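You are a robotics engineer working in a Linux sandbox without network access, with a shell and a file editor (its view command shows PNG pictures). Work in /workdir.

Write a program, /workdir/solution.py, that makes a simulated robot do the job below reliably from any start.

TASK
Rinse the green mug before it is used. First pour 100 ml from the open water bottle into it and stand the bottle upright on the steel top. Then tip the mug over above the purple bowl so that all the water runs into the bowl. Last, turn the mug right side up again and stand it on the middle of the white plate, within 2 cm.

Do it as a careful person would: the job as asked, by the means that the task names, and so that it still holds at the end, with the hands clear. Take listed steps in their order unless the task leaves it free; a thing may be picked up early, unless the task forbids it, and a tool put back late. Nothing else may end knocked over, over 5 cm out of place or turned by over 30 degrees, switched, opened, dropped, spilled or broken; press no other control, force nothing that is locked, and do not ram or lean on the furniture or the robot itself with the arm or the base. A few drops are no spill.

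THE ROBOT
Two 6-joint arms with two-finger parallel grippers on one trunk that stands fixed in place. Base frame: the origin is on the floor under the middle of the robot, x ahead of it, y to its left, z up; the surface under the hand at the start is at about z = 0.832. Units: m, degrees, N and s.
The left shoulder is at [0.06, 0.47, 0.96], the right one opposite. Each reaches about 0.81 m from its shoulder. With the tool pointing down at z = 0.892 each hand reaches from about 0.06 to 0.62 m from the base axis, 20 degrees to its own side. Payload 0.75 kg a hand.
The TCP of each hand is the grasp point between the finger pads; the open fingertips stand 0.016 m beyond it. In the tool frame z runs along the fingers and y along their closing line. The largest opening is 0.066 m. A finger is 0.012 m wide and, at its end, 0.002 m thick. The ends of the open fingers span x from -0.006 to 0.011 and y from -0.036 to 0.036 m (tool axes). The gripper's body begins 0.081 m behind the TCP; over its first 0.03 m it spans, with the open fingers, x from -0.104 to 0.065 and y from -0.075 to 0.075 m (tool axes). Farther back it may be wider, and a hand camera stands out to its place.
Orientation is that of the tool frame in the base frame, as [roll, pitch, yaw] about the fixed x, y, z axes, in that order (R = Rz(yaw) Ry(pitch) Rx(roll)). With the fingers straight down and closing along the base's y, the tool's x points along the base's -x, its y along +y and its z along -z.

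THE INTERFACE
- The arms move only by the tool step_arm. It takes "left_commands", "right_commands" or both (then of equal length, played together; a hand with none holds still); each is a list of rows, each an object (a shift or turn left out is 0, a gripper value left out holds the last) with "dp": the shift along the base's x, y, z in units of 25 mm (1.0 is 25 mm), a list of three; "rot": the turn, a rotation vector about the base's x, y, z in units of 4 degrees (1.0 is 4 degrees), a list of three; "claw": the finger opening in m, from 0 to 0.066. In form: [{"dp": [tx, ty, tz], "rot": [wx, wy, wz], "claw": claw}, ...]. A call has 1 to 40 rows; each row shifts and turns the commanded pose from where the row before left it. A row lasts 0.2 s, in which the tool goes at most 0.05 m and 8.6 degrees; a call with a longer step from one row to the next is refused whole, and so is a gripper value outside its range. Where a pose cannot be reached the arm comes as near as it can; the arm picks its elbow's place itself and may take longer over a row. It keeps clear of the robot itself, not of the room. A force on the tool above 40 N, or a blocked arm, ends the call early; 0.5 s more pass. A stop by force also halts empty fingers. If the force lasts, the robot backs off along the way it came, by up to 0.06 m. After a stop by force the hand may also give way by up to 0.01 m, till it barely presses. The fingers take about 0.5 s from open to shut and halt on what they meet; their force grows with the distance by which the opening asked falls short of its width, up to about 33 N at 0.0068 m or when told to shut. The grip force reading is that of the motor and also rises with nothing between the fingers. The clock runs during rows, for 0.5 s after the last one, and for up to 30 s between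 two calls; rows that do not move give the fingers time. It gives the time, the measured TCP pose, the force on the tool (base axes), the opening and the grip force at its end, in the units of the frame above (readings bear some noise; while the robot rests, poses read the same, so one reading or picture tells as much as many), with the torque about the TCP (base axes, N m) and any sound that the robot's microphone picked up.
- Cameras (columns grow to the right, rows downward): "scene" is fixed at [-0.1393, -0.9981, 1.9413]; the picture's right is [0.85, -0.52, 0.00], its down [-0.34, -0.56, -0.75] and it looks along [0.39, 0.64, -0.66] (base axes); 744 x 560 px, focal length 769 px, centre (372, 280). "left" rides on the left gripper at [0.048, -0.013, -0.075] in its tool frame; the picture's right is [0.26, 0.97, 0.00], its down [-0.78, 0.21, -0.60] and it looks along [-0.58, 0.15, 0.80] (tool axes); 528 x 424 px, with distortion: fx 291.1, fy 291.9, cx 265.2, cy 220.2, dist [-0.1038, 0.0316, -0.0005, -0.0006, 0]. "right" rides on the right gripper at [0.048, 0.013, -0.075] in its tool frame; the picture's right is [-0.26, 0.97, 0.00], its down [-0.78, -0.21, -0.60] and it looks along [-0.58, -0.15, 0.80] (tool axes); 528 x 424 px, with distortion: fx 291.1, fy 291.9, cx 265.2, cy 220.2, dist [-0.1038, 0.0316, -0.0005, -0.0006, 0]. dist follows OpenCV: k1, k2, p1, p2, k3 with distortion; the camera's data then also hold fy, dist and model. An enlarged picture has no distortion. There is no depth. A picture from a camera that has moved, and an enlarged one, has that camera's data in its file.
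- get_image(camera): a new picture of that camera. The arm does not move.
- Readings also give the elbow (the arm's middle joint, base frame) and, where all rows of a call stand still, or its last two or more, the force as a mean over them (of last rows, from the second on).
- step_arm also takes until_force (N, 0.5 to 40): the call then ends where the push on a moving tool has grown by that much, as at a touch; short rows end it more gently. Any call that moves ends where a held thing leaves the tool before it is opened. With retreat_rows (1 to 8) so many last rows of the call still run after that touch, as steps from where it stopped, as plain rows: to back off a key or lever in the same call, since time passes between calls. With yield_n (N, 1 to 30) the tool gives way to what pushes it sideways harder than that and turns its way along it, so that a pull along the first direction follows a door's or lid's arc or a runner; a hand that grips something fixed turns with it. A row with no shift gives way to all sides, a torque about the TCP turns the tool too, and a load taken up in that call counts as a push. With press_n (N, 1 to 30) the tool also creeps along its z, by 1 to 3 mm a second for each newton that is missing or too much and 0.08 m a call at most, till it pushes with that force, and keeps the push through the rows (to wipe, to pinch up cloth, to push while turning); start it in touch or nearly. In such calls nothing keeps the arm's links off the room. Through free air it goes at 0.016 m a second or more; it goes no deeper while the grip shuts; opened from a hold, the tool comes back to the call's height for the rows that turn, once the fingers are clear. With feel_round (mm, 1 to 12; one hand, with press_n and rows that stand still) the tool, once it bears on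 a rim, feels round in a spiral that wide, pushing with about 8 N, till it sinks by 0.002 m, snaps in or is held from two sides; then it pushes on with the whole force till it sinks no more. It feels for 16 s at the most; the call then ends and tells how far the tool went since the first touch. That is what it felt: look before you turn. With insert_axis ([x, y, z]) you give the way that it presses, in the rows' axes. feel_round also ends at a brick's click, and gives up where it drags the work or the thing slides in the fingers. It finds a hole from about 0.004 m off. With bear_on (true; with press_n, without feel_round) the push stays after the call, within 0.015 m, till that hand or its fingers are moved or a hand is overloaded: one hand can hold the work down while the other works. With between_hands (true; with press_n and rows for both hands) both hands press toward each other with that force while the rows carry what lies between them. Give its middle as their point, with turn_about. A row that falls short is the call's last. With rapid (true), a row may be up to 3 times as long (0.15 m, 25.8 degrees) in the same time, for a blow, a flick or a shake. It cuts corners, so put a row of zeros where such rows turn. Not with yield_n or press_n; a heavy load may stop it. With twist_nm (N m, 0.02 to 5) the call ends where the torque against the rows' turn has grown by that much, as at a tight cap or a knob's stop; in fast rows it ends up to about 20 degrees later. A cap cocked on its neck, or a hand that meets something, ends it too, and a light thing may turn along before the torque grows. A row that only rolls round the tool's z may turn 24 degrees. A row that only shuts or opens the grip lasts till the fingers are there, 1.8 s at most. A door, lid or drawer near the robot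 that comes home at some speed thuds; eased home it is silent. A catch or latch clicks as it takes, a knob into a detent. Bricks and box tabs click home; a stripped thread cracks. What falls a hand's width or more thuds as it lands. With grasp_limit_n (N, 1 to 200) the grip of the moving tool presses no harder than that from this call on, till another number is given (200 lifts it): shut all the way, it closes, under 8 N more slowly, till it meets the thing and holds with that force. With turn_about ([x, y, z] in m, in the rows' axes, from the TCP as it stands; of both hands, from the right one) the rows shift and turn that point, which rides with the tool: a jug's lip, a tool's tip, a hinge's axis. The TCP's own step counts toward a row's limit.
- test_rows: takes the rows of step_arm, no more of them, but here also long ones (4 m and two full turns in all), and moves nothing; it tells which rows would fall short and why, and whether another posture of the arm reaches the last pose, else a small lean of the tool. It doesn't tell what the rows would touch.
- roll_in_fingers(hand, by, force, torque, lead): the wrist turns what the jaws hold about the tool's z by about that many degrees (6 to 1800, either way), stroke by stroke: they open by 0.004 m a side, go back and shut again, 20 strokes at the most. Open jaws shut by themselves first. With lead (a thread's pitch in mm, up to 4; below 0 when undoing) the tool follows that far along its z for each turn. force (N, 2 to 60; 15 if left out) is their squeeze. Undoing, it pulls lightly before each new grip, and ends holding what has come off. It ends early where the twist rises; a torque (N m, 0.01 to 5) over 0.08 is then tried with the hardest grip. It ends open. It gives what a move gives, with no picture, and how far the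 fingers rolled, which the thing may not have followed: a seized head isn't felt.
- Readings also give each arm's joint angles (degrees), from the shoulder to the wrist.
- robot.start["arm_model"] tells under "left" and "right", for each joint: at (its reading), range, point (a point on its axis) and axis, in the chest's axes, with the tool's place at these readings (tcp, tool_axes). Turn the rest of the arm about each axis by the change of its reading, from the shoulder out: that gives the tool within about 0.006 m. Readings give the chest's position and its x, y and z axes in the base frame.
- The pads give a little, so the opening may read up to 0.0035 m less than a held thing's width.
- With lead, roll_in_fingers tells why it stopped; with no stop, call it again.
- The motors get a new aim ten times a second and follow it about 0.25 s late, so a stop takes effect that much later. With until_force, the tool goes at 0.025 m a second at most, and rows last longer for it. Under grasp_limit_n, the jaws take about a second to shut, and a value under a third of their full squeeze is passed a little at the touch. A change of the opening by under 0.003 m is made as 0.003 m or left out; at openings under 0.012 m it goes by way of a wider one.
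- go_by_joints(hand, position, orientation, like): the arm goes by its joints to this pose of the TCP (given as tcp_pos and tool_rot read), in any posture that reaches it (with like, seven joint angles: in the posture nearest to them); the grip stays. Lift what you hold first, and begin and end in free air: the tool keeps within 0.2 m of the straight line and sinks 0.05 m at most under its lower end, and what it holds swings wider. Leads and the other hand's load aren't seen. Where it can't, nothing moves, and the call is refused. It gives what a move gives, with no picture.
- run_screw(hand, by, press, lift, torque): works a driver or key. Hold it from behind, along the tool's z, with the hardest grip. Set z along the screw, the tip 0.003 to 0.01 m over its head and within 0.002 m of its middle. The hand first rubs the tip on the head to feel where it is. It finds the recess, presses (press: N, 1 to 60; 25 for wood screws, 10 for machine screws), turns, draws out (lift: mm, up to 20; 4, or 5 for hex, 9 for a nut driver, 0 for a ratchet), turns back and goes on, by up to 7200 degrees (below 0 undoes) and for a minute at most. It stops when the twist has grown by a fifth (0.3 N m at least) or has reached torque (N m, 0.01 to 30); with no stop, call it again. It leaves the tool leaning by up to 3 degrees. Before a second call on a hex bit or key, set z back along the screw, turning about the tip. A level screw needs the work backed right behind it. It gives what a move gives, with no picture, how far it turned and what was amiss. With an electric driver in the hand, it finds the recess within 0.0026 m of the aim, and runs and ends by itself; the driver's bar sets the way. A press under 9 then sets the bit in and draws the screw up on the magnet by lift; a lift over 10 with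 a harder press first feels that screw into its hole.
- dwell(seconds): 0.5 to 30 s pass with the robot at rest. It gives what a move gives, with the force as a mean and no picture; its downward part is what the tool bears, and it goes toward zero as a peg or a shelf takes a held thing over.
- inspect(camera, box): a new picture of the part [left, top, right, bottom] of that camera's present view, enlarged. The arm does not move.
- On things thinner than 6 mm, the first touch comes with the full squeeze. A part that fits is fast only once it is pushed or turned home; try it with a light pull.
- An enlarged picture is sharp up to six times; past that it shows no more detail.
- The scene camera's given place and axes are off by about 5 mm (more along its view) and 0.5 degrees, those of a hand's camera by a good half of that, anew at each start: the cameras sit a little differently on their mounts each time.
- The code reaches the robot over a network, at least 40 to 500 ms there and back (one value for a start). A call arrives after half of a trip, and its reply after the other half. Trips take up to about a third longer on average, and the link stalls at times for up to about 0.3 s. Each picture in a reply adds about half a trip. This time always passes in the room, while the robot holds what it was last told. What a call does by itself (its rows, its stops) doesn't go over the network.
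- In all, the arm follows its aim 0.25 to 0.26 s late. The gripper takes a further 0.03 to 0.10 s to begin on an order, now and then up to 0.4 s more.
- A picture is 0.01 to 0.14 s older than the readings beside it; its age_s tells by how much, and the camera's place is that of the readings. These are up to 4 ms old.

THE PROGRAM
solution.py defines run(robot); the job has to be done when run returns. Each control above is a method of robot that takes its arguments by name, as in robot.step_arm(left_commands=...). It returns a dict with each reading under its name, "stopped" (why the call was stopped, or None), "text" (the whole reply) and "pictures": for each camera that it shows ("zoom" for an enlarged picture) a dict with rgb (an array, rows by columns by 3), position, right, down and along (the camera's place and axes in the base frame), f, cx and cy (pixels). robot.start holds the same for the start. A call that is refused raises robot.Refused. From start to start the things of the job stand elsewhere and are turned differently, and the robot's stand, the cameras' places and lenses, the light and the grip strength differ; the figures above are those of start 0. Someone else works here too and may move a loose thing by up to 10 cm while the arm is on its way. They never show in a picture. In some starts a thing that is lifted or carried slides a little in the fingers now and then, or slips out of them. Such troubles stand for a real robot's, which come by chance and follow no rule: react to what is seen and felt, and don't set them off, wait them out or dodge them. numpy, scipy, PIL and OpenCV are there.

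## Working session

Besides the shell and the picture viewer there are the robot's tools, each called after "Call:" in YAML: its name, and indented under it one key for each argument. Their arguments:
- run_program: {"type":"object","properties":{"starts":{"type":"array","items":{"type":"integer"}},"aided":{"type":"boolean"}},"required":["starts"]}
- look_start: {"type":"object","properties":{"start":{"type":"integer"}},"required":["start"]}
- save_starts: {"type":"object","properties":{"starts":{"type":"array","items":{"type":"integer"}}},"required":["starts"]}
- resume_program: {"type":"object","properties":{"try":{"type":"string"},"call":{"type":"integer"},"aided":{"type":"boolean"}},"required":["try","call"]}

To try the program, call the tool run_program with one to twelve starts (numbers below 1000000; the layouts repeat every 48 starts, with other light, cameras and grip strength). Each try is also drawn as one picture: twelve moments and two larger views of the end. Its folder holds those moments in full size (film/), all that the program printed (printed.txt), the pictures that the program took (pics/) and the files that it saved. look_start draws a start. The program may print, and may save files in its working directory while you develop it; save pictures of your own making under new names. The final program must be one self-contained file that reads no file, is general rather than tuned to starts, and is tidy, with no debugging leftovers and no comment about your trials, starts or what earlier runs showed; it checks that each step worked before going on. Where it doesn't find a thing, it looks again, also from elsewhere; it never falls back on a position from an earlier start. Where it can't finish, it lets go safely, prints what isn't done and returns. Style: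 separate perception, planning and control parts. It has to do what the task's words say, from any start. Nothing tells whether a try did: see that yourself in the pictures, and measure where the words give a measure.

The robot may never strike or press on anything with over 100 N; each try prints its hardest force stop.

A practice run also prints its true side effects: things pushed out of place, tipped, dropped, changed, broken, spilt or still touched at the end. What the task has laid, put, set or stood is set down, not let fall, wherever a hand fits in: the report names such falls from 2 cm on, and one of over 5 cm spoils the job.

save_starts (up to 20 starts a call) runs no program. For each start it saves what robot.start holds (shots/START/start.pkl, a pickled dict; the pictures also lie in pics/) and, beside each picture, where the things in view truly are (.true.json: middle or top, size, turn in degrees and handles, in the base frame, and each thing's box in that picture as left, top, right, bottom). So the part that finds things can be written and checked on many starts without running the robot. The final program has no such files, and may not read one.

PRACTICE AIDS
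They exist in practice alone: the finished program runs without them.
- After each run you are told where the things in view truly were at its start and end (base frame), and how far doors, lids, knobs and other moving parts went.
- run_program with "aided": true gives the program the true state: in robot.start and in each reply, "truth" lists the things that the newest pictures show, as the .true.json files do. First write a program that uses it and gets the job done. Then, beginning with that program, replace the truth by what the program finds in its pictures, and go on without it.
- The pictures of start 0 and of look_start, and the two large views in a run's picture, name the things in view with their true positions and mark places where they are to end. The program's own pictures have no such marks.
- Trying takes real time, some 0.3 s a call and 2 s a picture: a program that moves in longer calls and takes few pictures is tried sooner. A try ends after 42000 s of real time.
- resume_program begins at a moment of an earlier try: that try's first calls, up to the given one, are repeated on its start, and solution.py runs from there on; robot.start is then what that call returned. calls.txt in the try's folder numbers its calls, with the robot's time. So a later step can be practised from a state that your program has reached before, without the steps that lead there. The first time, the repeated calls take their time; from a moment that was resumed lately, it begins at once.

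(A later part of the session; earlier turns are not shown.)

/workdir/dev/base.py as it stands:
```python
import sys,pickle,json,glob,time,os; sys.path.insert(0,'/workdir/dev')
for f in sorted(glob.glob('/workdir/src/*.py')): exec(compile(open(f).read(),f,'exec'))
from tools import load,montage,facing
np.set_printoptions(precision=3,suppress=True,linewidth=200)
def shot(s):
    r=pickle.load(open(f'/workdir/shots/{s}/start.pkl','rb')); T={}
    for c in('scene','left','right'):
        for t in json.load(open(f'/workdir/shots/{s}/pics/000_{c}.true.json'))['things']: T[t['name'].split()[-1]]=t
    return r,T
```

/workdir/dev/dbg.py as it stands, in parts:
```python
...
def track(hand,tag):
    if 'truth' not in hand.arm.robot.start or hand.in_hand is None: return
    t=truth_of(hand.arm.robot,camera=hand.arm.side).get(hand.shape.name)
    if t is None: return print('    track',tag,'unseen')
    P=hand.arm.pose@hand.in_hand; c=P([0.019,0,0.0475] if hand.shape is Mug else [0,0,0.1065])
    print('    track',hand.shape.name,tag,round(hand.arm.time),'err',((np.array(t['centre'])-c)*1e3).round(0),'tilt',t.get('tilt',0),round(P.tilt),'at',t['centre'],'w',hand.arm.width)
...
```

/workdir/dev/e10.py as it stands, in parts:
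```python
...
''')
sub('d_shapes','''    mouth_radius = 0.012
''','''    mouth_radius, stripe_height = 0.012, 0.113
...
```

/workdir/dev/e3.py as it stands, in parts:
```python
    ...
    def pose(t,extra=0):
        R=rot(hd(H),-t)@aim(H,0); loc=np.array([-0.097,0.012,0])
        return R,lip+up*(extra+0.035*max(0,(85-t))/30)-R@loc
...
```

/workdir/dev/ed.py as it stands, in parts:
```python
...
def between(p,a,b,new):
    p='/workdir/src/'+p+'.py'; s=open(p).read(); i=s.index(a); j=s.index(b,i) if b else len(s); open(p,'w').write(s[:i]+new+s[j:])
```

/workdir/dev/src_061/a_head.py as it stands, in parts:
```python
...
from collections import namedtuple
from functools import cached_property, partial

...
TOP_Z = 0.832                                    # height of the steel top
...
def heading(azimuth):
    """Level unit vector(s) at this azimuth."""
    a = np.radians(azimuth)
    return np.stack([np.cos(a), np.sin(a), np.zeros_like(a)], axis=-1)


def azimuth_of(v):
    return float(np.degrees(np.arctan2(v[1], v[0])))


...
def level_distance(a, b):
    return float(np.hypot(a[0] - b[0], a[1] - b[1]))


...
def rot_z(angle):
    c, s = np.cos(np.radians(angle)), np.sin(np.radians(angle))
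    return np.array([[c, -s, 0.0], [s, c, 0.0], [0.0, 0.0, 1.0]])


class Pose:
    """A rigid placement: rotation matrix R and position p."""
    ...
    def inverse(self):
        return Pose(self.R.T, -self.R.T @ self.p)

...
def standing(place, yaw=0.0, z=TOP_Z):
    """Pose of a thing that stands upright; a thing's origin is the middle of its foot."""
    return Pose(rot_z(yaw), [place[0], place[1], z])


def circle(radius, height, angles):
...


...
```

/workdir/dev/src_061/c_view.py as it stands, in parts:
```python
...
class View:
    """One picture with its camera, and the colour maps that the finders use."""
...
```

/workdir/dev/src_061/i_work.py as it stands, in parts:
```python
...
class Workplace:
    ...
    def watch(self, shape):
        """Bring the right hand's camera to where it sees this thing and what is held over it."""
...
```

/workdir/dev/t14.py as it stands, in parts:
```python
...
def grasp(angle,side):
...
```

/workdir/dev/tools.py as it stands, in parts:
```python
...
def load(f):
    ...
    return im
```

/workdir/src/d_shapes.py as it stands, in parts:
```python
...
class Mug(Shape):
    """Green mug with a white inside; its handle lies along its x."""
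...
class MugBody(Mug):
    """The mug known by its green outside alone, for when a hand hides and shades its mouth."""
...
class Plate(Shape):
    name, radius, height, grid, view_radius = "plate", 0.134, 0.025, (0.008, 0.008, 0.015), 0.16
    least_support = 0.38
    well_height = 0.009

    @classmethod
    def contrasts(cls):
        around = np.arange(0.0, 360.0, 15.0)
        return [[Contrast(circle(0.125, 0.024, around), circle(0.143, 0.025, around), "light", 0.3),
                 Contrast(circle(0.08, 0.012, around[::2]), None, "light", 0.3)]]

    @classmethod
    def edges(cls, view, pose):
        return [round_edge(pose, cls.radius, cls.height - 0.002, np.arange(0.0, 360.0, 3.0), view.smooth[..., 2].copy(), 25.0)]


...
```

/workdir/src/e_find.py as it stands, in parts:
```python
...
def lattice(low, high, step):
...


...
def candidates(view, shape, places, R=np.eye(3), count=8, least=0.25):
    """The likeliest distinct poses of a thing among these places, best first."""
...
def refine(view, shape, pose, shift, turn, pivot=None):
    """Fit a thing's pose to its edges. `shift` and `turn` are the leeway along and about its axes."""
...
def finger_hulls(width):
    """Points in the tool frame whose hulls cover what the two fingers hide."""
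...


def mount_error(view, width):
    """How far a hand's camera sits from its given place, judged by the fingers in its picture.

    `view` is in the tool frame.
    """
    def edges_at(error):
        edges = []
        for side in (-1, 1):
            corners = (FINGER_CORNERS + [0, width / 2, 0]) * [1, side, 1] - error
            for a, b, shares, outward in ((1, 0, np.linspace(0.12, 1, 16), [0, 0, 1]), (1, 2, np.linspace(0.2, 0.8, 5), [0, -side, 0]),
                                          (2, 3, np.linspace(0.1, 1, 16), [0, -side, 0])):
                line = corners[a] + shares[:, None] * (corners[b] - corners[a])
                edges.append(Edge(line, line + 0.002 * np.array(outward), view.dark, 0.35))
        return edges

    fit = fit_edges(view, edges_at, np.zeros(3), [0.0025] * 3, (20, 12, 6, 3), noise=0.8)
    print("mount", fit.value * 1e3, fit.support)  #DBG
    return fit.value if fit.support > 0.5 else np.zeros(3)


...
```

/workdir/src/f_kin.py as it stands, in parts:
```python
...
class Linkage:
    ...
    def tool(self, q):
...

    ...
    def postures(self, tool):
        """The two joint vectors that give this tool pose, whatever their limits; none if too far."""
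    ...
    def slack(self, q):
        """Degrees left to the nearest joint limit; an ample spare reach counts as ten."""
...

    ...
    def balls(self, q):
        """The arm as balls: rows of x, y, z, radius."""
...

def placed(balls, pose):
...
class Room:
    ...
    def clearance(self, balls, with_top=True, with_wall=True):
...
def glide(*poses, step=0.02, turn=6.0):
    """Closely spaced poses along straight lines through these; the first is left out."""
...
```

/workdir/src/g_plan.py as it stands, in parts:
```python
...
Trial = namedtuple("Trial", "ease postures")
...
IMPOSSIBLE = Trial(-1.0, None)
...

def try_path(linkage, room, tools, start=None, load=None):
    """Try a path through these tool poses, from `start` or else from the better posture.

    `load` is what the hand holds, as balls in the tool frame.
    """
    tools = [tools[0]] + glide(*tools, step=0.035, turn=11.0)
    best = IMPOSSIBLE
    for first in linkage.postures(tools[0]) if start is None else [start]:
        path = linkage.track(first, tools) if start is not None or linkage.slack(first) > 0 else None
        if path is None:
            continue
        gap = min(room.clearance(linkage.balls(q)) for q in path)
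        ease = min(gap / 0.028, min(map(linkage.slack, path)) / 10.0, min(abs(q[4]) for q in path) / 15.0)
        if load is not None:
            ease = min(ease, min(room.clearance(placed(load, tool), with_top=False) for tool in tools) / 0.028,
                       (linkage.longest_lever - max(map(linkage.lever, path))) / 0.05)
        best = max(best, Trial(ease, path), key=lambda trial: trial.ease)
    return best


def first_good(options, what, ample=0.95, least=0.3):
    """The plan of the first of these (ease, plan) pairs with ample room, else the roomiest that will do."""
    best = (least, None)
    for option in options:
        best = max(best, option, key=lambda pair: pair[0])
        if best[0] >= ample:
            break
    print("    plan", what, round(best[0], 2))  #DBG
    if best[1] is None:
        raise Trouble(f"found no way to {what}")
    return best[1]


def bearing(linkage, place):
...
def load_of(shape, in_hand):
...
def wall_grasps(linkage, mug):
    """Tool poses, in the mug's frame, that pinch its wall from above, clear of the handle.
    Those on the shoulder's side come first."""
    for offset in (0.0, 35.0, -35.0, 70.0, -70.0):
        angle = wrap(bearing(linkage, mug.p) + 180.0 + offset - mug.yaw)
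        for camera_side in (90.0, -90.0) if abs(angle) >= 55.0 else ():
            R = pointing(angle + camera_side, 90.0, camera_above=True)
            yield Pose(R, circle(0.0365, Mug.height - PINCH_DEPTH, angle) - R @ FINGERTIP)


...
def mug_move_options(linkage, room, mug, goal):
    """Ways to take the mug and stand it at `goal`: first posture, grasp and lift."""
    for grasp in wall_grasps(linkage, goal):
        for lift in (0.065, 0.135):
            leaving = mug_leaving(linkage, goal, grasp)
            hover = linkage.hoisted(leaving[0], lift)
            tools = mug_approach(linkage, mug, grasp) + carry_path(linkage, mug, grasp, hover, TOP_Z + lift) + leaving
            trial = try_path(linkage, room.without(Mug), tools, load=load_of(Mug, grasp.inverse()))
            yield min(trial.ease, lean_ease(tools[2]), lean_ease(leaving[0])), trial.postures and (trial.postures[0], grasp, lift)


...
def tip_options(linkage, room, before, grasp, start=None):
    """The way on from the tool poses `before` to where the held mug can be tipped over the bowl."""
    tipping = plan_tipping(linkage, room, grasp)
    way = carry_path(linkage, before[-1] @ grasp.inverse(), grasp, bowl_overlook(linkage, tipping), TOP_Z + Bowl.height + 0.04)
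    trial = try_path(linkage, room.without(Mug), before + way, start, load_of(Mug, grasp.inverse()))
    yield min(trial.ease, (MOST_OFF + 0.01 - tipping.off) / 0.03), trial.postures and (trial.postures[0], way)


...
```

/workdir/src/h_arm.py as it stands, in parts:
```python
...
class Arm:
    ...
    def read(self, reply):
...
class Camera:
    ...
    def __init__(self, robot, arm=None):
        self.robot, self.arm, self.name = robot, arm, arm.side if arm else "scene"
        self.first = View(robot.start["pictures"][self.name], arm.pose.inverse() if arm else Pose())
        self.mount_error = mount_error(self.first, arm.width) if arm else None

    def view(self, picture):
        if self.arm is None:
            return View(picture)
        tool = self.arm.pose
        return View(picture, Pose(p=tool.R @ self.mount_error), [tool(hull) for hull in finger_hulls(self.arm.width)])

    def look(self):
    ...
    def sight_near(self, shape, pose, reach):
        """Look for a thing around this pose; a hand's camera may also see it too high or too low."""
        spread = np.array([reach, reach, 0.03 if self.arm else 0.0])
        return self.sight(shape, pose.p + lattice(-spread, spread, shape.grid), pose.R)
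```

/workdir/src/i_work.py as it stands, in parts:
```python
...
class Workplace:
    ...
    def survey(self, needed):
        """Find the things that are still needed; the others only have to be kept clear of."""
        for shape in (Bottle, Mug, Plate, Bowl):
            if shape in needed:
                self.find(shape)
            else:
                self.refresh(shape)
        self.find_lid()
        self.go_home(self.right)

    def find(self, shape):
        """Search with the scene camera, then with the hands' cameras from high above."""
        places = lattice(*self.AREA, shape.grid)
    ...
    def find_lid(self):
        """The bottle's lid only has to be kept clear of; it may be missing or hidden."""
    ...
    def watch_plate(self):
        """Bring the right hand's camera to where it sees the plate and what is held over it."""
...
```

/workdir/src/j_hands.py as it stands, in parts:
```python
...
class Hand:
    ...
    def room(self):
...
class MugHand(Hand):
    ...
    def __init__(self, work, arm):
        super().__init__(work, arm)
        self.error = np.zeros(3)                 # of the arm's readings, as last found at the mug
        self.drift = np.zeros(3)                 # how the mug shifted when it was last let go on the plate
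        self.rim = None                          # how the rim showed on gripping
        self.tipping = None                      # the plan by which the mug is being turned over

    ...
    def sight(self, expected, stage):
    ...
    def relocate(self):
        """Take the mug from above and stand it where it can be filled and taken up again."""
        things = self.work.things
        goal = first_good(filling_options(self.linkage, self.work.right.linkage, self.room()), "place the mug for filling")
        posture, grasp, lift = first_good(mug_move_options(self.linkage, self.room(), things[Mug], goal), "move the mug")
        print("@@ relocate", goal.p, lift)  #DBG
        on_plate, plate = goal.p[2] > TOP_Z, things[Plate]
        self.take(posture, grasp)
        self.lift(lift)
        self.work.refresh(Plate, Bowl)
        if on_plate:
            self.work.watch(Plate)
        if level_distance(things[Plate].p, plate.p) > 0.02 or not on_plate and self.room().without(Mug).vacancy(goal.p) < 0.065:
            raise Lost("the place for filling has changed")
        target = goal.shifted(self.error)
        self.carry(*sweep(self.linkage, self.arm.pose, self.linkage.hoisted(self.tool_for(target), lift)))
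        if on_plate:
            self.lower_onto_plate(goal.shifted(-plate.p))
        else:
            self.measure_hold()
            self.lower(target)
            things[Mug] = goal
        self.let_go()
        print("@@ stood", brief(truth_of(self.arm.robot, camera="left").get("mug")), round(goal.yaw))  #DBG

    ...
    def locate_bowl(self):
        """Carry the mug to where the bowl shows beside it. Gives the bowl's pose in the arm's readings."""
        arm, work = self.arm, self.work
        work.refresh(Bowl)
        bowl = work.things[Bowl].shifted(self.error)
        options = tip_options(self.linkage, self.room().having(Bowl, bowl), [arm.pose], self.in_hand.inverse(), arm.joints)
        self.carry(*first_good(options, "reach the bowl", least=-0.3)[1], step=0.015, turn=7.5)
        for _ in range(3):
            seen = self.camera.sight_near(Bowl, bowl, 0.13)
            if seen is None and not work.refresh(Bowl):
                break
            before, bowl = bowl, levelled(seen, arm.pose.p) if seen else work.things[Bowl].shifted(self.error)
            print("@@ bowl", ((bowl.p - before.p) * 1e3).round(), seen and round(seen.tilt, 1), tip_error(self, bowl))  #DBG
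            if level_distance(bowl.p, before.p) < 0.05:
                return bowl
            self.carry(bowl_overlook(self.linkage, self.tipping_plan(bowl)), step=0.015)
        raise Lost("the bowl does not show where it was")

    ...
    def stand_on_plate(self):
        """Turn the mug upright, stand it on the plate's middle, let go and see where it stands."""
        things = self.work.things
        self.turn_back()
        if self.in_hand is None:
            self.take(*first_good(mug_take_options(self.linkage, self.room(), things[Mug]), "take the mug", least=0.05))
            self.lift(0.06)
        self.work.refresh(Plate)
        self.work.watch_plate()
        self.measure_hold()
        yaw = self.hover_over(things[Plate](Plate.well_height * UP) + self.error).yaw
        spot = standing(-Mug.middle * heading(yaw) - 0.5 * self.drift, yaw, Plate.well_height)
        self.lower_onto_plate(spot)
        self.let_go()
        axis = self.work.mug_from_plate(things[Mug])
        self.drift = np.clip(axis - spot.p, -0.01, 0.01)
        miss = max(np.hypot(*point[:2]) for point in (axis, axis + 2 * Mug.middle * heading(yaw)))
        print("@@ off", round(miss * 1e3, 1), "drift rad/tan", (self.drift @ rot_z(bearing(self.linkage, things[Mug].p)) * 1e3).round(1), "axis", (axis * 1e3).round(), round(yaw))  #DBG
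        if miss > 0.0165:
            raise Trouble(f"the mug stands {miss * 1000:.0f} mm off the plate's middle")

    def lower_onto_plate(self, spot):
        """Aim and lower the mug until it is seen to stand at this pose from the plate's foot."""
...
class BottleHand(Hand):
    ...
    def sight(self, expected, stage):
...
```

View /tmp/m123.jpg

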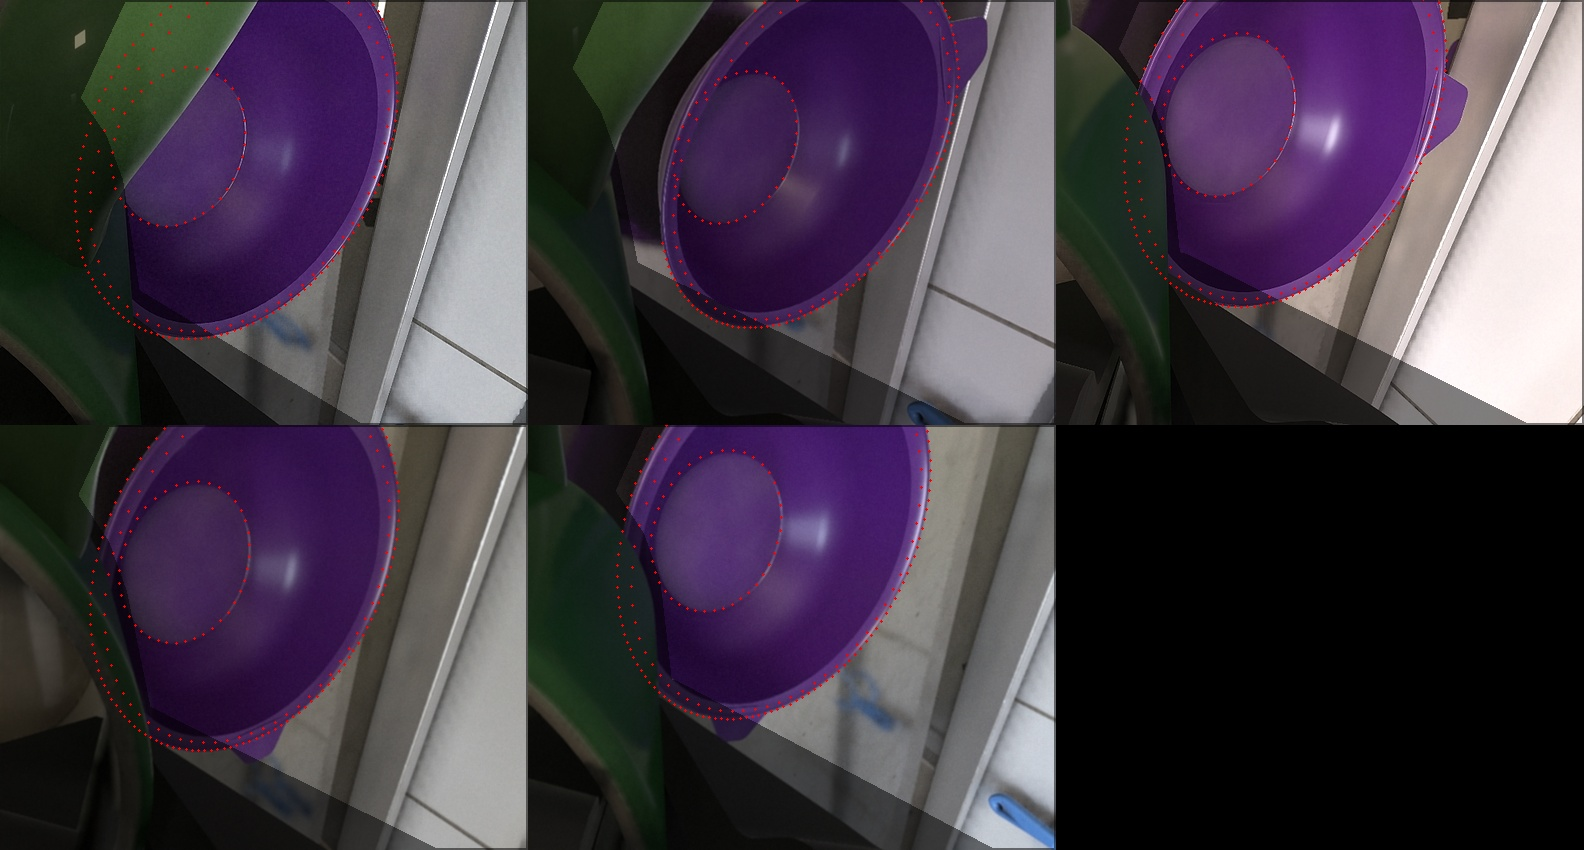

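```bash
cd /workdir; python3 - <<'E'
import sys; sys.path.insert(0,'dev'); from ed import *
sub('j_hands','self.work.watch(Plate)','self.work.watch_plate()')
sub('e_find','''def mount_error(''','''MUG_HULLS = [np.concatenate([circle(0.0415, height, np.arange(0.0, 360.0, 15.0)) for height in (0.0, Mug.height)]),
             lattice([0.035, -0.025, 0.015], [0.081, 0.025, 0.09], [0.046, 0.05, 0.075])]      # body, and room for the handle


def mount_error(''')
sub('h_arm','''        self.mount_error = mount_error(self.first, arm.width) if arm else None
''','''        self.mount_error = mount_error(self.first, arm.width) if arm else None
        self.blinds = []                         # hulls, in the tool frame, of what else blocks its sight
''')
sub('h_arm','''        tool = self.arm.pose
        return View(picture, Pose(p=tool.R @ self.mount_error), [tool(hull) for hull in finger_hulls(self.arm.width)])
''','''        tool, hulls = self.arm.pose, finger_hulls(self.arm.width) + self.blinds
        return View(picture, Pose(p=tool.R @ self.mount_error), [tool(hull) for hull in hulls])
''')
sub('h_arm','''        return self.sight(shape, pose.p + lattice(-spread, spread, shape.grid), pose.R)
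''','''        return self.sight(shape, pose.p + lattice(-spread, spread, shape.grid), pose.R)

    def looking_past(self, blinds):
        camera = copy(self)
        camera.blinds = blinds
        return camera
''')
sub('a_head','from functools','from copy import copy\nfrom functools')
sub('j_hands','seen = self.camera.sight_near(Bowl, bowl, 0.13)','seen = self.camera.looking_past([self.in_hand(hull) for hull in MUG_HULLS]).sight_near(Bowl, bowl, 0.13)')
between('g_plan','def try_path','def first_good','''def try_path(linkage, room, tools, start=None, load=None, lifted=0):
    """Try a path through these tool poses, from `start` or else from the better posture.

    `load` is what the hand holds, as balls in the tool frame. It needs room from the pose
    with the index `lifted` on; up to there it only rises from where it stands.
    """
    tools, laden = ([poses[0]] + glide(*poses, step=0.035, turn=11.0) for poses in (tools, tools[lifted:]))
    best = IMPOSSIBLE
    for first in linkage.postures(tools[0]) if start is None else [start]:
        path = linkage.track(first, tools) if start is not None or linkage.slack(first) > 0 else None
        if path is None:
            continue
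        gap = min(room.clearance(linkage.balls(q)) for q in path)
        ease = min(gap / 0.028, min(map(linkage.slack, path)) / 10.0, min(abs(q[4]) for q in path) / 15.0)
        if load is not None:
            ease = min(ease, min(room.clearance(placed(load, tool), with_top=False) for tool in laden) / 0.028,
                       (linkage.longest_lever - max(map(linkage.lever, path))) / 0.05)
        best = max(best, Trial(ease, path), key=lambda trial: trial.ease)
    return best


''')
sub('g_plan','load=load_of(Mug, grasp.inverse()))\n            yield','load=load_of(Mug, grasp.inverse()), lifted=3)\n            yield')
sub('g_plan','before + way, start, load_of(Mug, grasp.inverse()))','before + way, start, load_of(Mug, grasp.inverse()), len(before))')
sub('g_plan','for offset in (0.0, 35.0, -35.0, 70.0, -70.0):','for offset in (0.0, 35.0, -35.0, 70.0, -70.0, 115.0, -115.0, 180.0):')
sub('i_work','''        self.find_lid()
        self.go_home''','''        self.find_lid()
        mug = self.things[Mug]
        on_plate = level_distance(mug.p, self.things[Plate].p) < 0.1
        self.things[Mug] = standing(mug.p, mug.yaw, TOP_Z + on_plate * Plate.well_height)
        self.go_home''')
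sub('d_shapes','well_height = 0.009','well_height = 0.0075')
sub('j_hands','''        spot = standing(-Mug.middle * heading(yaw) - 0.5 * self.drift, yaw, Plate.well_height)
        self.lower_onto_plate(spot)
''','''        drift = self.drift
        if drift is None:                        # a leaning mug slides a little towards the shoulder as it is let go
            drift = -0.0004 * (self.arm.pose @ self.in_hand).tilt * heading(bearing(self.linkage, things[Plate].p))
        spot = standing(-Mug.middle * heading(yaw) - drift, yaw, Plate.well_height)
        self.lower_onto_plate(spot)
''')
sub('j_hands','self.drift = np.clip(axis - spot.p, -0.01, 0.01)','self.drift = (drift + np.clip(axis - spot.p, -0.012, 0.012)) / 2')
sub('j_hands','(self.drift @ rot_z(bearing','((axis - spot.p) @ rot_z(bearing')
sub('j_hands','''        self.drift = np.zeros(3)                 # how the mug shifted when it was last let go on the plate''','''        self.drift = None                        # how the mug has shifted on being let go on the plate''')
E
cat > dev/t15.py <<'E'
exec(open('/workdir/dev/base.py').read())
import builtins
def print(*a): pass
P=builtins.print
END={'066_start0':((.365,-.134),-161,(.37,-.137)),'066_start14':((.405,-.033),-167,(.413,-.035)),'066_start21':((.459,-.028),-105,(.462,-.029)),'066_start28':((.315,.083),-176,(.321,.078)),'066_start9':((.367,-.117),-163,(.37,-.113))}
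for run,(m,yaw,pl) in END.items():
    Z=sorted(glob.glob(f'runs/{run}/pics/*_zoom.png'))[-2:]; vp,vm=(View(load(z)) for z in Z)
    true=np.array([*m,0])-.019*heading(yaw)-[*pl,-.007]; out=[]
    g=candidates(vp,Bowl if 0 else Plate,standing(pl).p+lattice([-.05,-.05,-.03],[.05,.05,.03],Plate.grid))[0]; plate=refine(vp,Plate,g,.02,4.).value
    for dr in (0,.0003,.0006):
        MugBody.radius=.039+dr; MugBody.foot_radius=.037+dr; MugBody.white_rim=(.0376+dr,.0935)
        g=candidates(vm,MugBody,plate(true)+lattice([-.02,-.02,-.03],[.02,.02,.03],Mug.grid),plate.R)[0]; f=refine(vm,MugBody,g,.02,4.)
        out+=[((plate.inverse()(f.value.p)-true)@rot_z(azimuth_of(plate.p-vm.camera.p))*1e3).round(1),round(f.support,2)]
    P(run,*out)
E
python3 dev/t15.py
```

```text
066_start0 [-3.   0.4  3.1] 0.77 [-1.2  0.5 -0. ] 0.77 [ 0.3  0.6 -2.6] 0.77
066_start14 [-4.   0.9  4.1] 0.71 [-2.5  1.   1.6] 0.7 [-0.9  1.1 -1.2] 0.71
066_start21 [-4.7 -1.   3.7] 0.89 [-3.1 -0.8  0.9] 0.9 [-1.6 -0.6 -1.9] 0.9
066_start28 [-3.8  1.5  3.9] 0.77 [-2.3  1.2  1.1] 0.78 [-0.8  1.  -1.7] 0.77
066_start9 [-4.4  0.6  4.3] 0.8 [-2.8  0.6  1.6] 0.79 [-1.1  0.6 -1.3] 0.8
```

```bash
cd /workdir; ls; wc -l src/*.py; ls dev; ls runs | tail -12
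```

```text
dev
pics
runs
shots
solution.py
src
start0
   120 src/a_head.py
   160 src/c_view.py
   171 src/d_shapes.py
   211 src/e_find.py
   225 src/f_kin.py
   394 src/g_plan.py
   231 src/h_arm.py
   113 src/i_work.py
   357 src/j_hands.py
   143 src/k_pour.py
    79 src/l_job.py
  2204 total
base.py
build.py
dbg.py
e1.py
e10.py
e2.py
e3.py
e4.py
e5.py
e6.py
e7.py
e8.py
e9.py
ed.py
lib0.py
lint.py
m1.png
m1.py
m2.png
m2.py
m3.py
mont.py
p1.py
p10.py
p11.py
p12.py
p13.py
p14.py
p15.py
p16.py
p2.py
p3.py
p4.py
p5.py
p6.py
p7.py
p8.py
p9.py
pours.sh
res.py
src_025
src_032
src_045
src_057
src_060
src_061
summ.py
t1.py
t10.py
t11.py
t12.py
t13.py
t14.py
t15.py
t2.py
t3.py
t4.py
t5.py
t6.py
t7.py
t9.py
tools.py
062_start21
062_start42
063_start14
064_start14
065_start14
066_start0
066_start13
066_start14
066_start21
066_start28
066_start42
066_start9
```

```bash
cd /workdir; cat src/a_head.py src/c_view.py src/d_shapes.py
```

```text
"""Rinse the green mug: pour 100 ml from the bottle into it, empty it into the purple
bowl and stand it on the middle of the white plate.

The file has four parts: geometry and models, perception, planning, and control.
Lengths are in metres and angles in degrees, in the robot's base frame.
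"""
from collections import namedtuple
from copy import copy
from functools import cached_property, partial

import cv2
import numpy as np
from scipy.spatial.transform import Rotation

# ======================================================================================
# Geometry and models
# ======================================================================================

UP = np.array([0.0, 0.0, 1.0])
TOP_Z = 0.832                                    # height of the steel top


def unit(v):
    return v / np.linalg.norm(v, axis=-1, keepdims=True)


def heading(azimuth):
    """Level unit vector(s) at this azimuth."""
    a = np.radians(azimuth)
    return np.stack([np.cos(a), np.sin(a), np.zeros_like(a)], axis=-1)


def azimuth_of(v):
    return float(np.degrees(np.arctan2(v[1], v[0])))


def wrap(angle):
    return (angle + 180.0) % 360.0 - 180.0


def level_distance(a, b):
    return float(np.hypot(a[0] - b[0], a[1] - b[1]))


def from_rotvec(vector):
    return cv2.Rodrigues(np.radians(np.asarray(vector, float)))[0]


def to_rotvec(matrix):
    return Rotation.from_matrix(matrix).as_rotvec(degrees=True)


def rot_y(angle):
    c, s = np.cos(np.radians(angle)), np.sin(np.radians(angle))
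    return np.array([[c, 0.0, s], [0.0, 1.0, 0.0], [-s, 0.0, c]])


def rot_z(angle):
    c, s = np.cos(np.radians(angle)), np.sin(np.radians(angle))
    return np.array([[c, -s, 0.0], [s, c, 0.0], [0.0, 0.0, 1.0]])


class Pose:
    """A rigid placement: rotation matrix R and position p."""

    def __init__(self, R=np.eye(3), p=(0.0, 0.0, 0.0)):
        self.R, self.p = np.asarray(R, float), np.asarray(p, float)

    def __matmul__(self, other):
        return Pose(self.R @ other.R, self.R @ other.p + self.p)

    def __call__(self, points):
        return np.asarray(points, float) @ self.R.T + self.p

    def inverse(self):
        return Pose(self.R.T, -self.R.T @ self.p)

    def shifted(self, shift):
        return Pose(self.R, self.p + shift)

    def turned(self, rotvec, pivot):
        turn = from_rotvec(rotvec)
        return Pose(turn @ self.R, pivot + turn @ (self.p - pivot))

    def toward(self, other, share):
        turn = from_rotvec(share * to_rotvec(other.R @ self.R.T))
        return Pose(turn @ self.R, self.p + share * (other.p - self.p))

    def gap(self, other):
        """Distance and angle to another pose."""
        return np.linalg.norm(other.p - self.p), np.linalg.norm(to_rotvec(other.R @ self.R.T))

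    @property
    def axis(self):
        return self.R[:, 2]

    @property
    def tilt(self):
        return float(np.degrees(np.arccos(np.clip(self.R[2, 2], -1.0, 1.0))))

    @property
    def yaw(self):
        return azimuth_of(self.R[:, 0])


def standing(place, yaw=0.0, z=TOP_Z):
    """Pose of a thing that stands upright; a thing's origin is the middle of its foot."""
    return Pose(rot_z(yaw), [place[0], place[1], z])


def circle(radius, height, angles):
    return radius * heading(np.asarray(angles, float)) + height * UP


def euler_of(R):
    """Roll, pitch and yaw, also where the tool's x is upright."""
    pitch = np.degrees(np.arctan2(-R[2, 0], np.hypot(R[0, 0], R[1, 0])))
    yaw = azimuth_of(R[:, 0])
    rest = (rot_z(yaw) @ rot_y(pitch)).T @ R
    return [float(np.degrees(np.arctan2(rest[2, 1], rest[1, 1]))), float(pitch), yaw]

# ======================================================================================
# Perception: pictures and edge fitting
# ======================================================================================

class View:
    """One picture with its camera, and the colour maps that the finders use."""

    def __init__(self, picture, correction=Pose(), hidden=()):
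        self.rgb = np.asarray(picture["rgb"], np.float32)
        axes = np.column_stack([picture["right"], picture["down"], picture["along"]])
        self.camera = correction @ Pose(Rotation.from_matrix(axes).as_matrix(), picture["position"])
        self.focal = np.array([picture["f"], picture.get("fy", picture["f"])], float)
        self.centre = np.array([picture["cx"], picture["cy"]], float)
        self.distortion = picture.get("dist")
        self.size = np.array(self.rgb.shape[1::-1])
        self.hidden = hidden                     # point sets whose hulls block the sight

    def project(self, points):
        local = (np.asarray(points, float) - self.camera.p) @ self.camera.R
        xy = local[..., :2] / np.maximum(local[..., 2:], 1e-3)
        if self.distortion is not None:
            k1, k2, p1, p2, _ = self.distortion
            x, y = xy[..., 0], xy[..., 1]
            r2 = np.minimum(x * x + y * y, 2.0)
            tangential = np.stack([2 * p1 * x * y + p2 * (r2 + 2 * x * x),
                                   2 * p2 * x * y + p1 * (r2 + 2 * y * y)], axis=-1)
            xy = xy * (1 + k1 * r2 + k2 * r2 * r2)[..., None] + np.clip(tangential, -0.01, 0.01)
        return self.centre + self.focal * xy

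    def pixels_per_metre(self, point):
        return self.focal[0] / max((point - self.camera.p) @ self.camera.axis, 0.02)

    def sample(self, image, uv):
        """Values of a map at picture places of any array shape."""
        flat = np.clip(uv, -10, 2000).reshape(-1, 2).astype(np.float32) - 0.5
        padded = np.pad(flat, ((0, -len(flat) % 512), (0, 0))).reshape(-1, 512, 2)
        values = cv2.remap(image, padded, None, cv2.INTER_LINEAR, borderMode=cv2.BORDER_REPLICATE)
        return values.reshape(-1, *image.shape[2:])[:len(flat)].reshape(*uv.shape[:-1], *image.shape[2:])

    def shows(self, uv):
        return self.sample(self.free, uv) > 0.5

    @cached_property
    def free(self):
        """1 where the picture shows the room, 0 at its border and behind the robot."""
        free = np.zeros(self.rgb.shape[:2], np.float32)
        free[2:-2, 2:-2] = 1.0
        for points in self.hidden:
            ahead = points[(points - self.camera.p) @ self.camera.axis > 0.005]
            if len(ahead) >= 3:
                hull = cv2.convexHull(np.clip(self.project(ahead), -9000, 9000).astype(np.int32))
                cv2.fillConvexPoly(free, hull, 0.0)
        return free

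    @cached_property
    def smooth(self):
        return cv2.GaussianBlur(self.rgb, (0, 0), 0.8)

    @cached_property
    def log(self):
        return np.log(self.smooth + 10.0)

    @cached_property
    def light(self):
        return self.log.mean(axis=2)

    @cached_property
    def dark(self):
        return -self.light

    @cached_property
    def pale(self):
        return self.mixed(self.smooth, 0.5, 0.0, 0.5)

    @cached_property
    def green(self):
        return self.mixed(self.log, -0.5, 1.0, -0.5)

    @cached_property
    def green_nearby(self):
        return cv2.dilate(self.green, cv2.getStructuringElement(cv2.MORPH_ELLIPSE, (9, 9)))

    @cached_property
    def green_paint(self):
        return self.mixed(self.smooth, -0.5, 1.0, -0.5)

    @cached_property
    def blue(self):
        return self.mixed(self.log, -1.0, 0.0, 1.0)

    @cached_property
    def purple(self):
        return np.clip(np.minimum(self.mixed(self.log, 0.0, -1.0, 1.0), self.mixed(self.log, 2.0, -2.0, 0.0)), -0.1, 0.35)

    @cached_property
    def yellow(self):
        return np.minimum(self.mixed(self.log, 0.0, 1.0, -1.0), self.mixed(self.log, 1.0, 0.0, -1.0))

    @cached_property
    def yellow_paint(self):
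        return np.minimum(self.mixed(self.smooth, 0.0, 1.0, -1.0), self.mixed(self.smooth, 1.0, 0.0, -1.0))

    @staticmethod
    def mixed(image, *weights):
        return image @ np.array(weights, np.float32)


Edge = namedtuple("Edge", "points outward image strength in_sight", defaults=[True])
Edge.__doc__ = """Model points on an edge, points just outside it, the map in which the value falls
on the way out, the fall that counts as a full edge, and which of the points can be seen."""

Fit = namedtuple("Fit", "value support spread")
Fit.__doc__ = """A fitted value, the share of the expected edge that was found on it, and the
standard deviations of the fitted parameters."""


def edge_offsets(view, edge, reach):
    """For each point of an edge: its place, the normal, the offset to the best fall, its weight."""
    uv = view.project(edge.points)
    along = np.gradient(uv, axis=0)
    normal = unit(np.stack([along[:, 1], -along[:, 0]], axis=1) + 1e-9)
    normal *= np.where(np.sum(normal * (view.project(edge.outward) - uv), axis=1) < 0, -1.0, 1.0)[:, None]
    steps = np.arange(-np.ceil(reach) - 2, np.ceil(reach) + 2.1, 0.5)
    profile = view.sample(edge.image, uv[:, None] + steps[:, None] * normal[:, None])
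    fall = (profile[:, :-6] - profile[:, 6:]) / edge.strength
    steps = steps[3:-3]
    best = np.argmax((np.minimum(fall, 1.0) + 0.2 * fall)[:, 1:-1] * (1 - 0.3 * (steps[1:-1] / steps[-1]) ** 2), axis=1) + 1
    before, peak, after = (fall[np.arange(len(uv)), best + k] for k in (-1, 0, 1))
    offset = steps[best] + 0.5 * np.clip(0.5 * (before - after) / np.minimum(before - 2 * peak + after, -1e-6), -1, 1)
    seen = view.shows(uv) & view.shows(uv + offset[:, None] * normal) & edge.in_sight
    return uv, normal, offset, np.clip(1.5 * peak - 0.5, 0.0, 1.0) * seen, seen


def fit_edges(view, edges_at, start, sigma, reaches, noise=0.6):
    """Adjust parameters until the edges `edges_at(parameters)` lie on those of the picture.

    `sigma` tells how far each parameter may be from `start`, `reaches` how many pixels are
    searched in each round.
    """
    start, sigma = np.asarray(start, float), np.asarray(sigma, float)
    x = start.copy()

    def places(parameters):
        return view.project(np.concatenate([edge.points for edge in edges_at(parameters)]))

    for reach in reaches:
        found = [edge_offsets(view, edge, reach) for edge in edges_at(x)]
        uv, normal, offset, weight, seen = (np.concatenate(part) for part in zip(*found))
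        jacobian = np.stack([np.sum((places(x + 0.01 * step) - uv) * normal, axis=1) / 0.01
                             for step in np.diag(sigma)], axis=1)
        change = np.zeros(len(x))
        for width in np.geomspace(max(reach, 1.5), max(0.25 * reach, 1.2), 6):
            trust = weight / (1 + ((offset - jacobian @ change) / width) ** 2) ** 2 / (4 * noise ** 2)
            information = jacobian.T @ (jacobian * trust[:, None]) + np.eye(len(x))
            change = np.linalg.solve(information, jacobian.T @ (trust * offset) - (x - start) / sigma)
        x = x + change * sigma
    on_edge = weight * (np.abs(offset - jacobian @ change) < 3 * noise)
    support = on_edge.sum() / max(seen.sum(), 0.35 * len(seen))
    return Fit(x, float(support), sigma * np.sqrt(np.diag(np.linalg.inv(information))))


# ======================================================================================
# Perception: what the things look like
# ======================================================================================

Contrast = namedtuple("Contrast", "inner outer image strength")
Contrast.__doc__ = """Pairs of points, with x towards the camera, between which a map falls by about
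`strength`; without outer points the fall is taken to the picture's median. A thing has a set of
contrasts for each way it can look; they tell roughly where it is, and its edges tell exactly."""


def round_edge(pose, radius, height, angles, image, strength, outward=(0.001, 0.0)):
    return Edge(pose(circle(radius, height, angles)),
                pose(circle(radius + outward[0], height + outward[1], angles)), image, strength)


class Shape:
    lean = 0.7                                   # how far it may be tilted from the pose at which it is sought


class Mug(Shape):
    """Green mug with a white inside; its handle lies along its x."""
    name, radius, height, grid, view_radius = "mug", 0.039, 0.095, (0.005, 0.005, 0.015), 0.062
    least_support = 0.55
    foot_radius = 0.037
    white_rim = (0.0376, 0.0935)                 # radius and height at which white turns green
    handle = np.array([[0.045, 0, 0.079], [0.052, 0, 0.0805], [0.059, 0, 0.079], [0.065, 0, 0.074],
                       [0.069, 0, 0.067], [0.071, 0, 0.058]])       # upper part of its middle line
    middle = 0.009                               # from the axis, halfway to the middle of body and handle
    inner_radii, floor_height = (0.034, 0.0355), 0.0065        # inside, at the foot and at the rim

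    @classmethod
    def inner_radius(cls, height):
        return np.interp(height, [0.0, cls.height], cls.inner_radii)

    @classmethod
    def millilitres(cls, level):
        return 1e6 * np.pi * cls.inner_radius(level / 2) ** 2 * max(level - cls.floor_height, 0.0)

    @classmethod
    def contrasts(cls):
        front, around = np.linspace(-75, 75, 9), np.arange(0.0, 360.0, 30.0)
        wall = np.concatenate([circle(0.0388, height, front) for height in (0.09, 0.075)])
        flanks = np.array([[0.0, side, height] for height in (0.05, 0.065, 0.08) for side in (-1, 1)])
        from_aside = [Contrast(wall, None, "green", 0.4),
                      Contrast(wall, circle(0.026, 0.095, np.tile(front, 2)), "green", 0.4),
                      Contrast(flanks * [1, 0.033, 1] + [0.02, 0, 0], flanks * [1, 0.049, 1], "green", 0.3),
                      Contrast(circle(0.032, 0.095, around), circle(0.039, 0.085, 0 * around), "pale", 40.0)]
        from_above = [Contrast(circle(0.0385, 0.093, around), circle(radius, 0.093, around), "green_nearby", 0.15)
                      for radius in (0.028, 0.05)]
        return [from_aside, from_above]

    @classmethod
    def flanks(cls, view, pose):
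        eye = pose.inverse()(view.camera.p)
        flare = (cls.radius - cls.foot_radius) / cls.height
        heights = np.linspace(0.012, 0.088, 20)[:, None]
        grazing = (cls.foot_radius + eye[2] * flare) / np.hypot(eye[0], eye[1])
        for side in (-1, 1):
            angle = azimuth_of(eye) + side * np.degrees(np.arccos(min(grazing, 1.0)))
            wall = (cls.foot_radius + flare * heights) * heading(angle) + heights * UP
            yield Edge(pose(wall), pose(wall + 0.001 * heading(angle)), view.green_paint, 10.0, grazing < 0.6)

    @classmethod
    def edges(cls, view, pose):
        return [round_edge(pose, *cls.white_rim, np.arange(0.0, 360.0, 4.0), view.pale, 30.0), *cls.flanks(view, pose)]


class MugBody(Mug):
    """The mug known by its green outside alone, for when a hand hides and shades its mouth."""
    view_radius, least_support, lean = 0.1, 0.45, 4.0

    @classmethod
    def contrasts(cls):
        front = np.linspace(-60, 60, 9)
        foot = Contrast(circle(0.037, 0.014, front), circle(0.043, -0.008, front), "green", 0.3)
        return [[*super().contrasts()[0][:3], foot]]

    @classmethod
    def edges(cls, view, pose):
        near = azimuth_of(pose.inverse()(view.camera.p)) + np.linspace(-75, 75, 30)
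        return [round_edge(pose, *cls.white_rim, near, view.green, 0.2, (-0.001, 0.0)),
                round_edge(pose, cls.foot_radius - 0.001, 0.001, near, view.green_paint, 10.0), *cls.flanks(view, pose)]


class MugRim(Mug):
    """The mug as the hand that holds it sees it."""

    @classmethod
    def edges(cls, view, pose):
        ahead = azimuth_of(-view.camera.R[:, 1] @ pose.R) + np.linspace(-100, 100, 80)
        return [round_edge(pose, *cls.white_rim, ahead, view.green, 0.12, (-0.001, 0.0))]


class Bowl(Shape):
    name, radius, height, grid, view_radius = "bowl", 0.108, 0.095, (0.008, 0.008, 0.015), 0.135
    least_support = 0.45

    @classmethod
    def contrasts(cls):
        far, near = np.linspace(80, 280, 16), np.linspace(-60, 60, 6)
        return [[Contrast(circle(0.098, 0.095, far), circle(0.118, 0.095, far), "purple", 0.3),
                 Contrast(circle(0.085, 0.095, near), None, "purple", 0.3)]]

    @classmethod
    def edges(cls, view, pose):
        """The rim, wherever the outer wall does not show beside it."""
        eye, around = pose.inverse()(view.camera.p) - cls.height * UP, np.arange(0.0, 360.0, 3.0)
        rim = round_edge(pose, cls.radius, cls.height - 0.002, around, view.purple, 0.2)
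        return [rim._replace(in_sight=heading(around) @ eye - cls.radius < 0.4 * eye[2])]


class Plate(Shape):
    name, radius, height, grid, view_radius = "plate", 0.134, 0.025, (0.008, 0.008, 0.015), 0.16
    least_support = 0.38
    well_height = 0.0075

    @classmethod
    def contrasts(cls):
        around = np.arange(0.0, 360.0, 15.0)
        return [[Contrast(circle(0.125, 0.024, around), circle(0.143, 0.025, around), "light", 0.3),
                 Contrast(circle(0.08, 0.012, around[::2]), None, "light", 0.3)]]

    @classmethod
    def edges(cls, view, pose):
        return [round_edge(pose, cls.radius, cls.height - 0.002, np.arange(0.0, 360.0, 3.0), view.smooth[..., 2].copy(), 25.0)]


class Lid(Shape):
    name, radius, height, grid = "lid", 0.016, 0.013, 0.004

    @classmethod
    def contrasts(cls):
        around = np.arange(0.0, 360.0, 45.0)
        return [[Contrast(circle(0.003, 0.013, around), None, "yellow", 0.8),
                 Contrast(circle(0.011, 0.013, around), circle(0.028, 0.008, around), "yellow", 0.8)]]


class Bottle(Shape):
    """Clear bottle, known by the yellow ring round its neck."""
    name, radius, height, grid, view_radius = "bottle", 0.032, 0.213, (0.003, 0.003, 0.015), 0.045
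    least_support = 0.55
    ring_radius, ring_heights = 0.0155, (0.1972, 0.2008)
    ring = 0.199 * UP
    mouth_radius = 0.012

    @classmethod
    def contrasts(cls):
        near = np.linspace(-120, 120, 12)
        ring = circle(0.0145, 0.199, near)
        return [[Contrast(ring, None, "yellow", 0.5),
                 Contrast(ring, circle(0.022, 0.193, near), "yellow", 0.4),
                 Contrast(ring, circle(0.004, 0.207, near), "yellow", 0.4)]]

    @classmethod
    def edges(cls, view, pose):
        eye = pose.inverse()(view.camera.p) - cls.ring
        towards, distance = azimuth_of(eye), np.hypot(eye[0], eye[1])
        low, high = cls.ring_heights
        steep, far = bool(eye[2] > 0.55 * distance), np.linspace(92, 130, 8)
        from_above = [round_edge(pose, cls.ring_radius, height, towards + angles, view.yellow_paint, 25.0)
                      for height, angles in ((low, np.linspace(-88, 88, 30)), (high, far), (high, -far))]
        from_aside = [round_edge(pose, cls.ring_radius, height, towards + np.linspace(-62, 62, 18), view.yellow, 0.3, (0.0, way))
                      for height, way in ((low, -0.001), (high, 0.001))]
        for side in (-1, 1):
            outward = heading(towards + side * np.degrees(np.arccos(min(cls.ring_radius / distance, 1.0))))
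            end = cls.ring_radius * outward + np.linspace(low + 0.001, high - 0.0006, 14)[:, None] * UP
            from_aside.append(Edge(pose(end), pose(end + 0.001 * outward), view.yellow, 0.3))
        return ([edge._replace(in_sight=steep) for edge in from_above]
                + [edge._replace(in_sight=not steep) for edge in from_aside])
```

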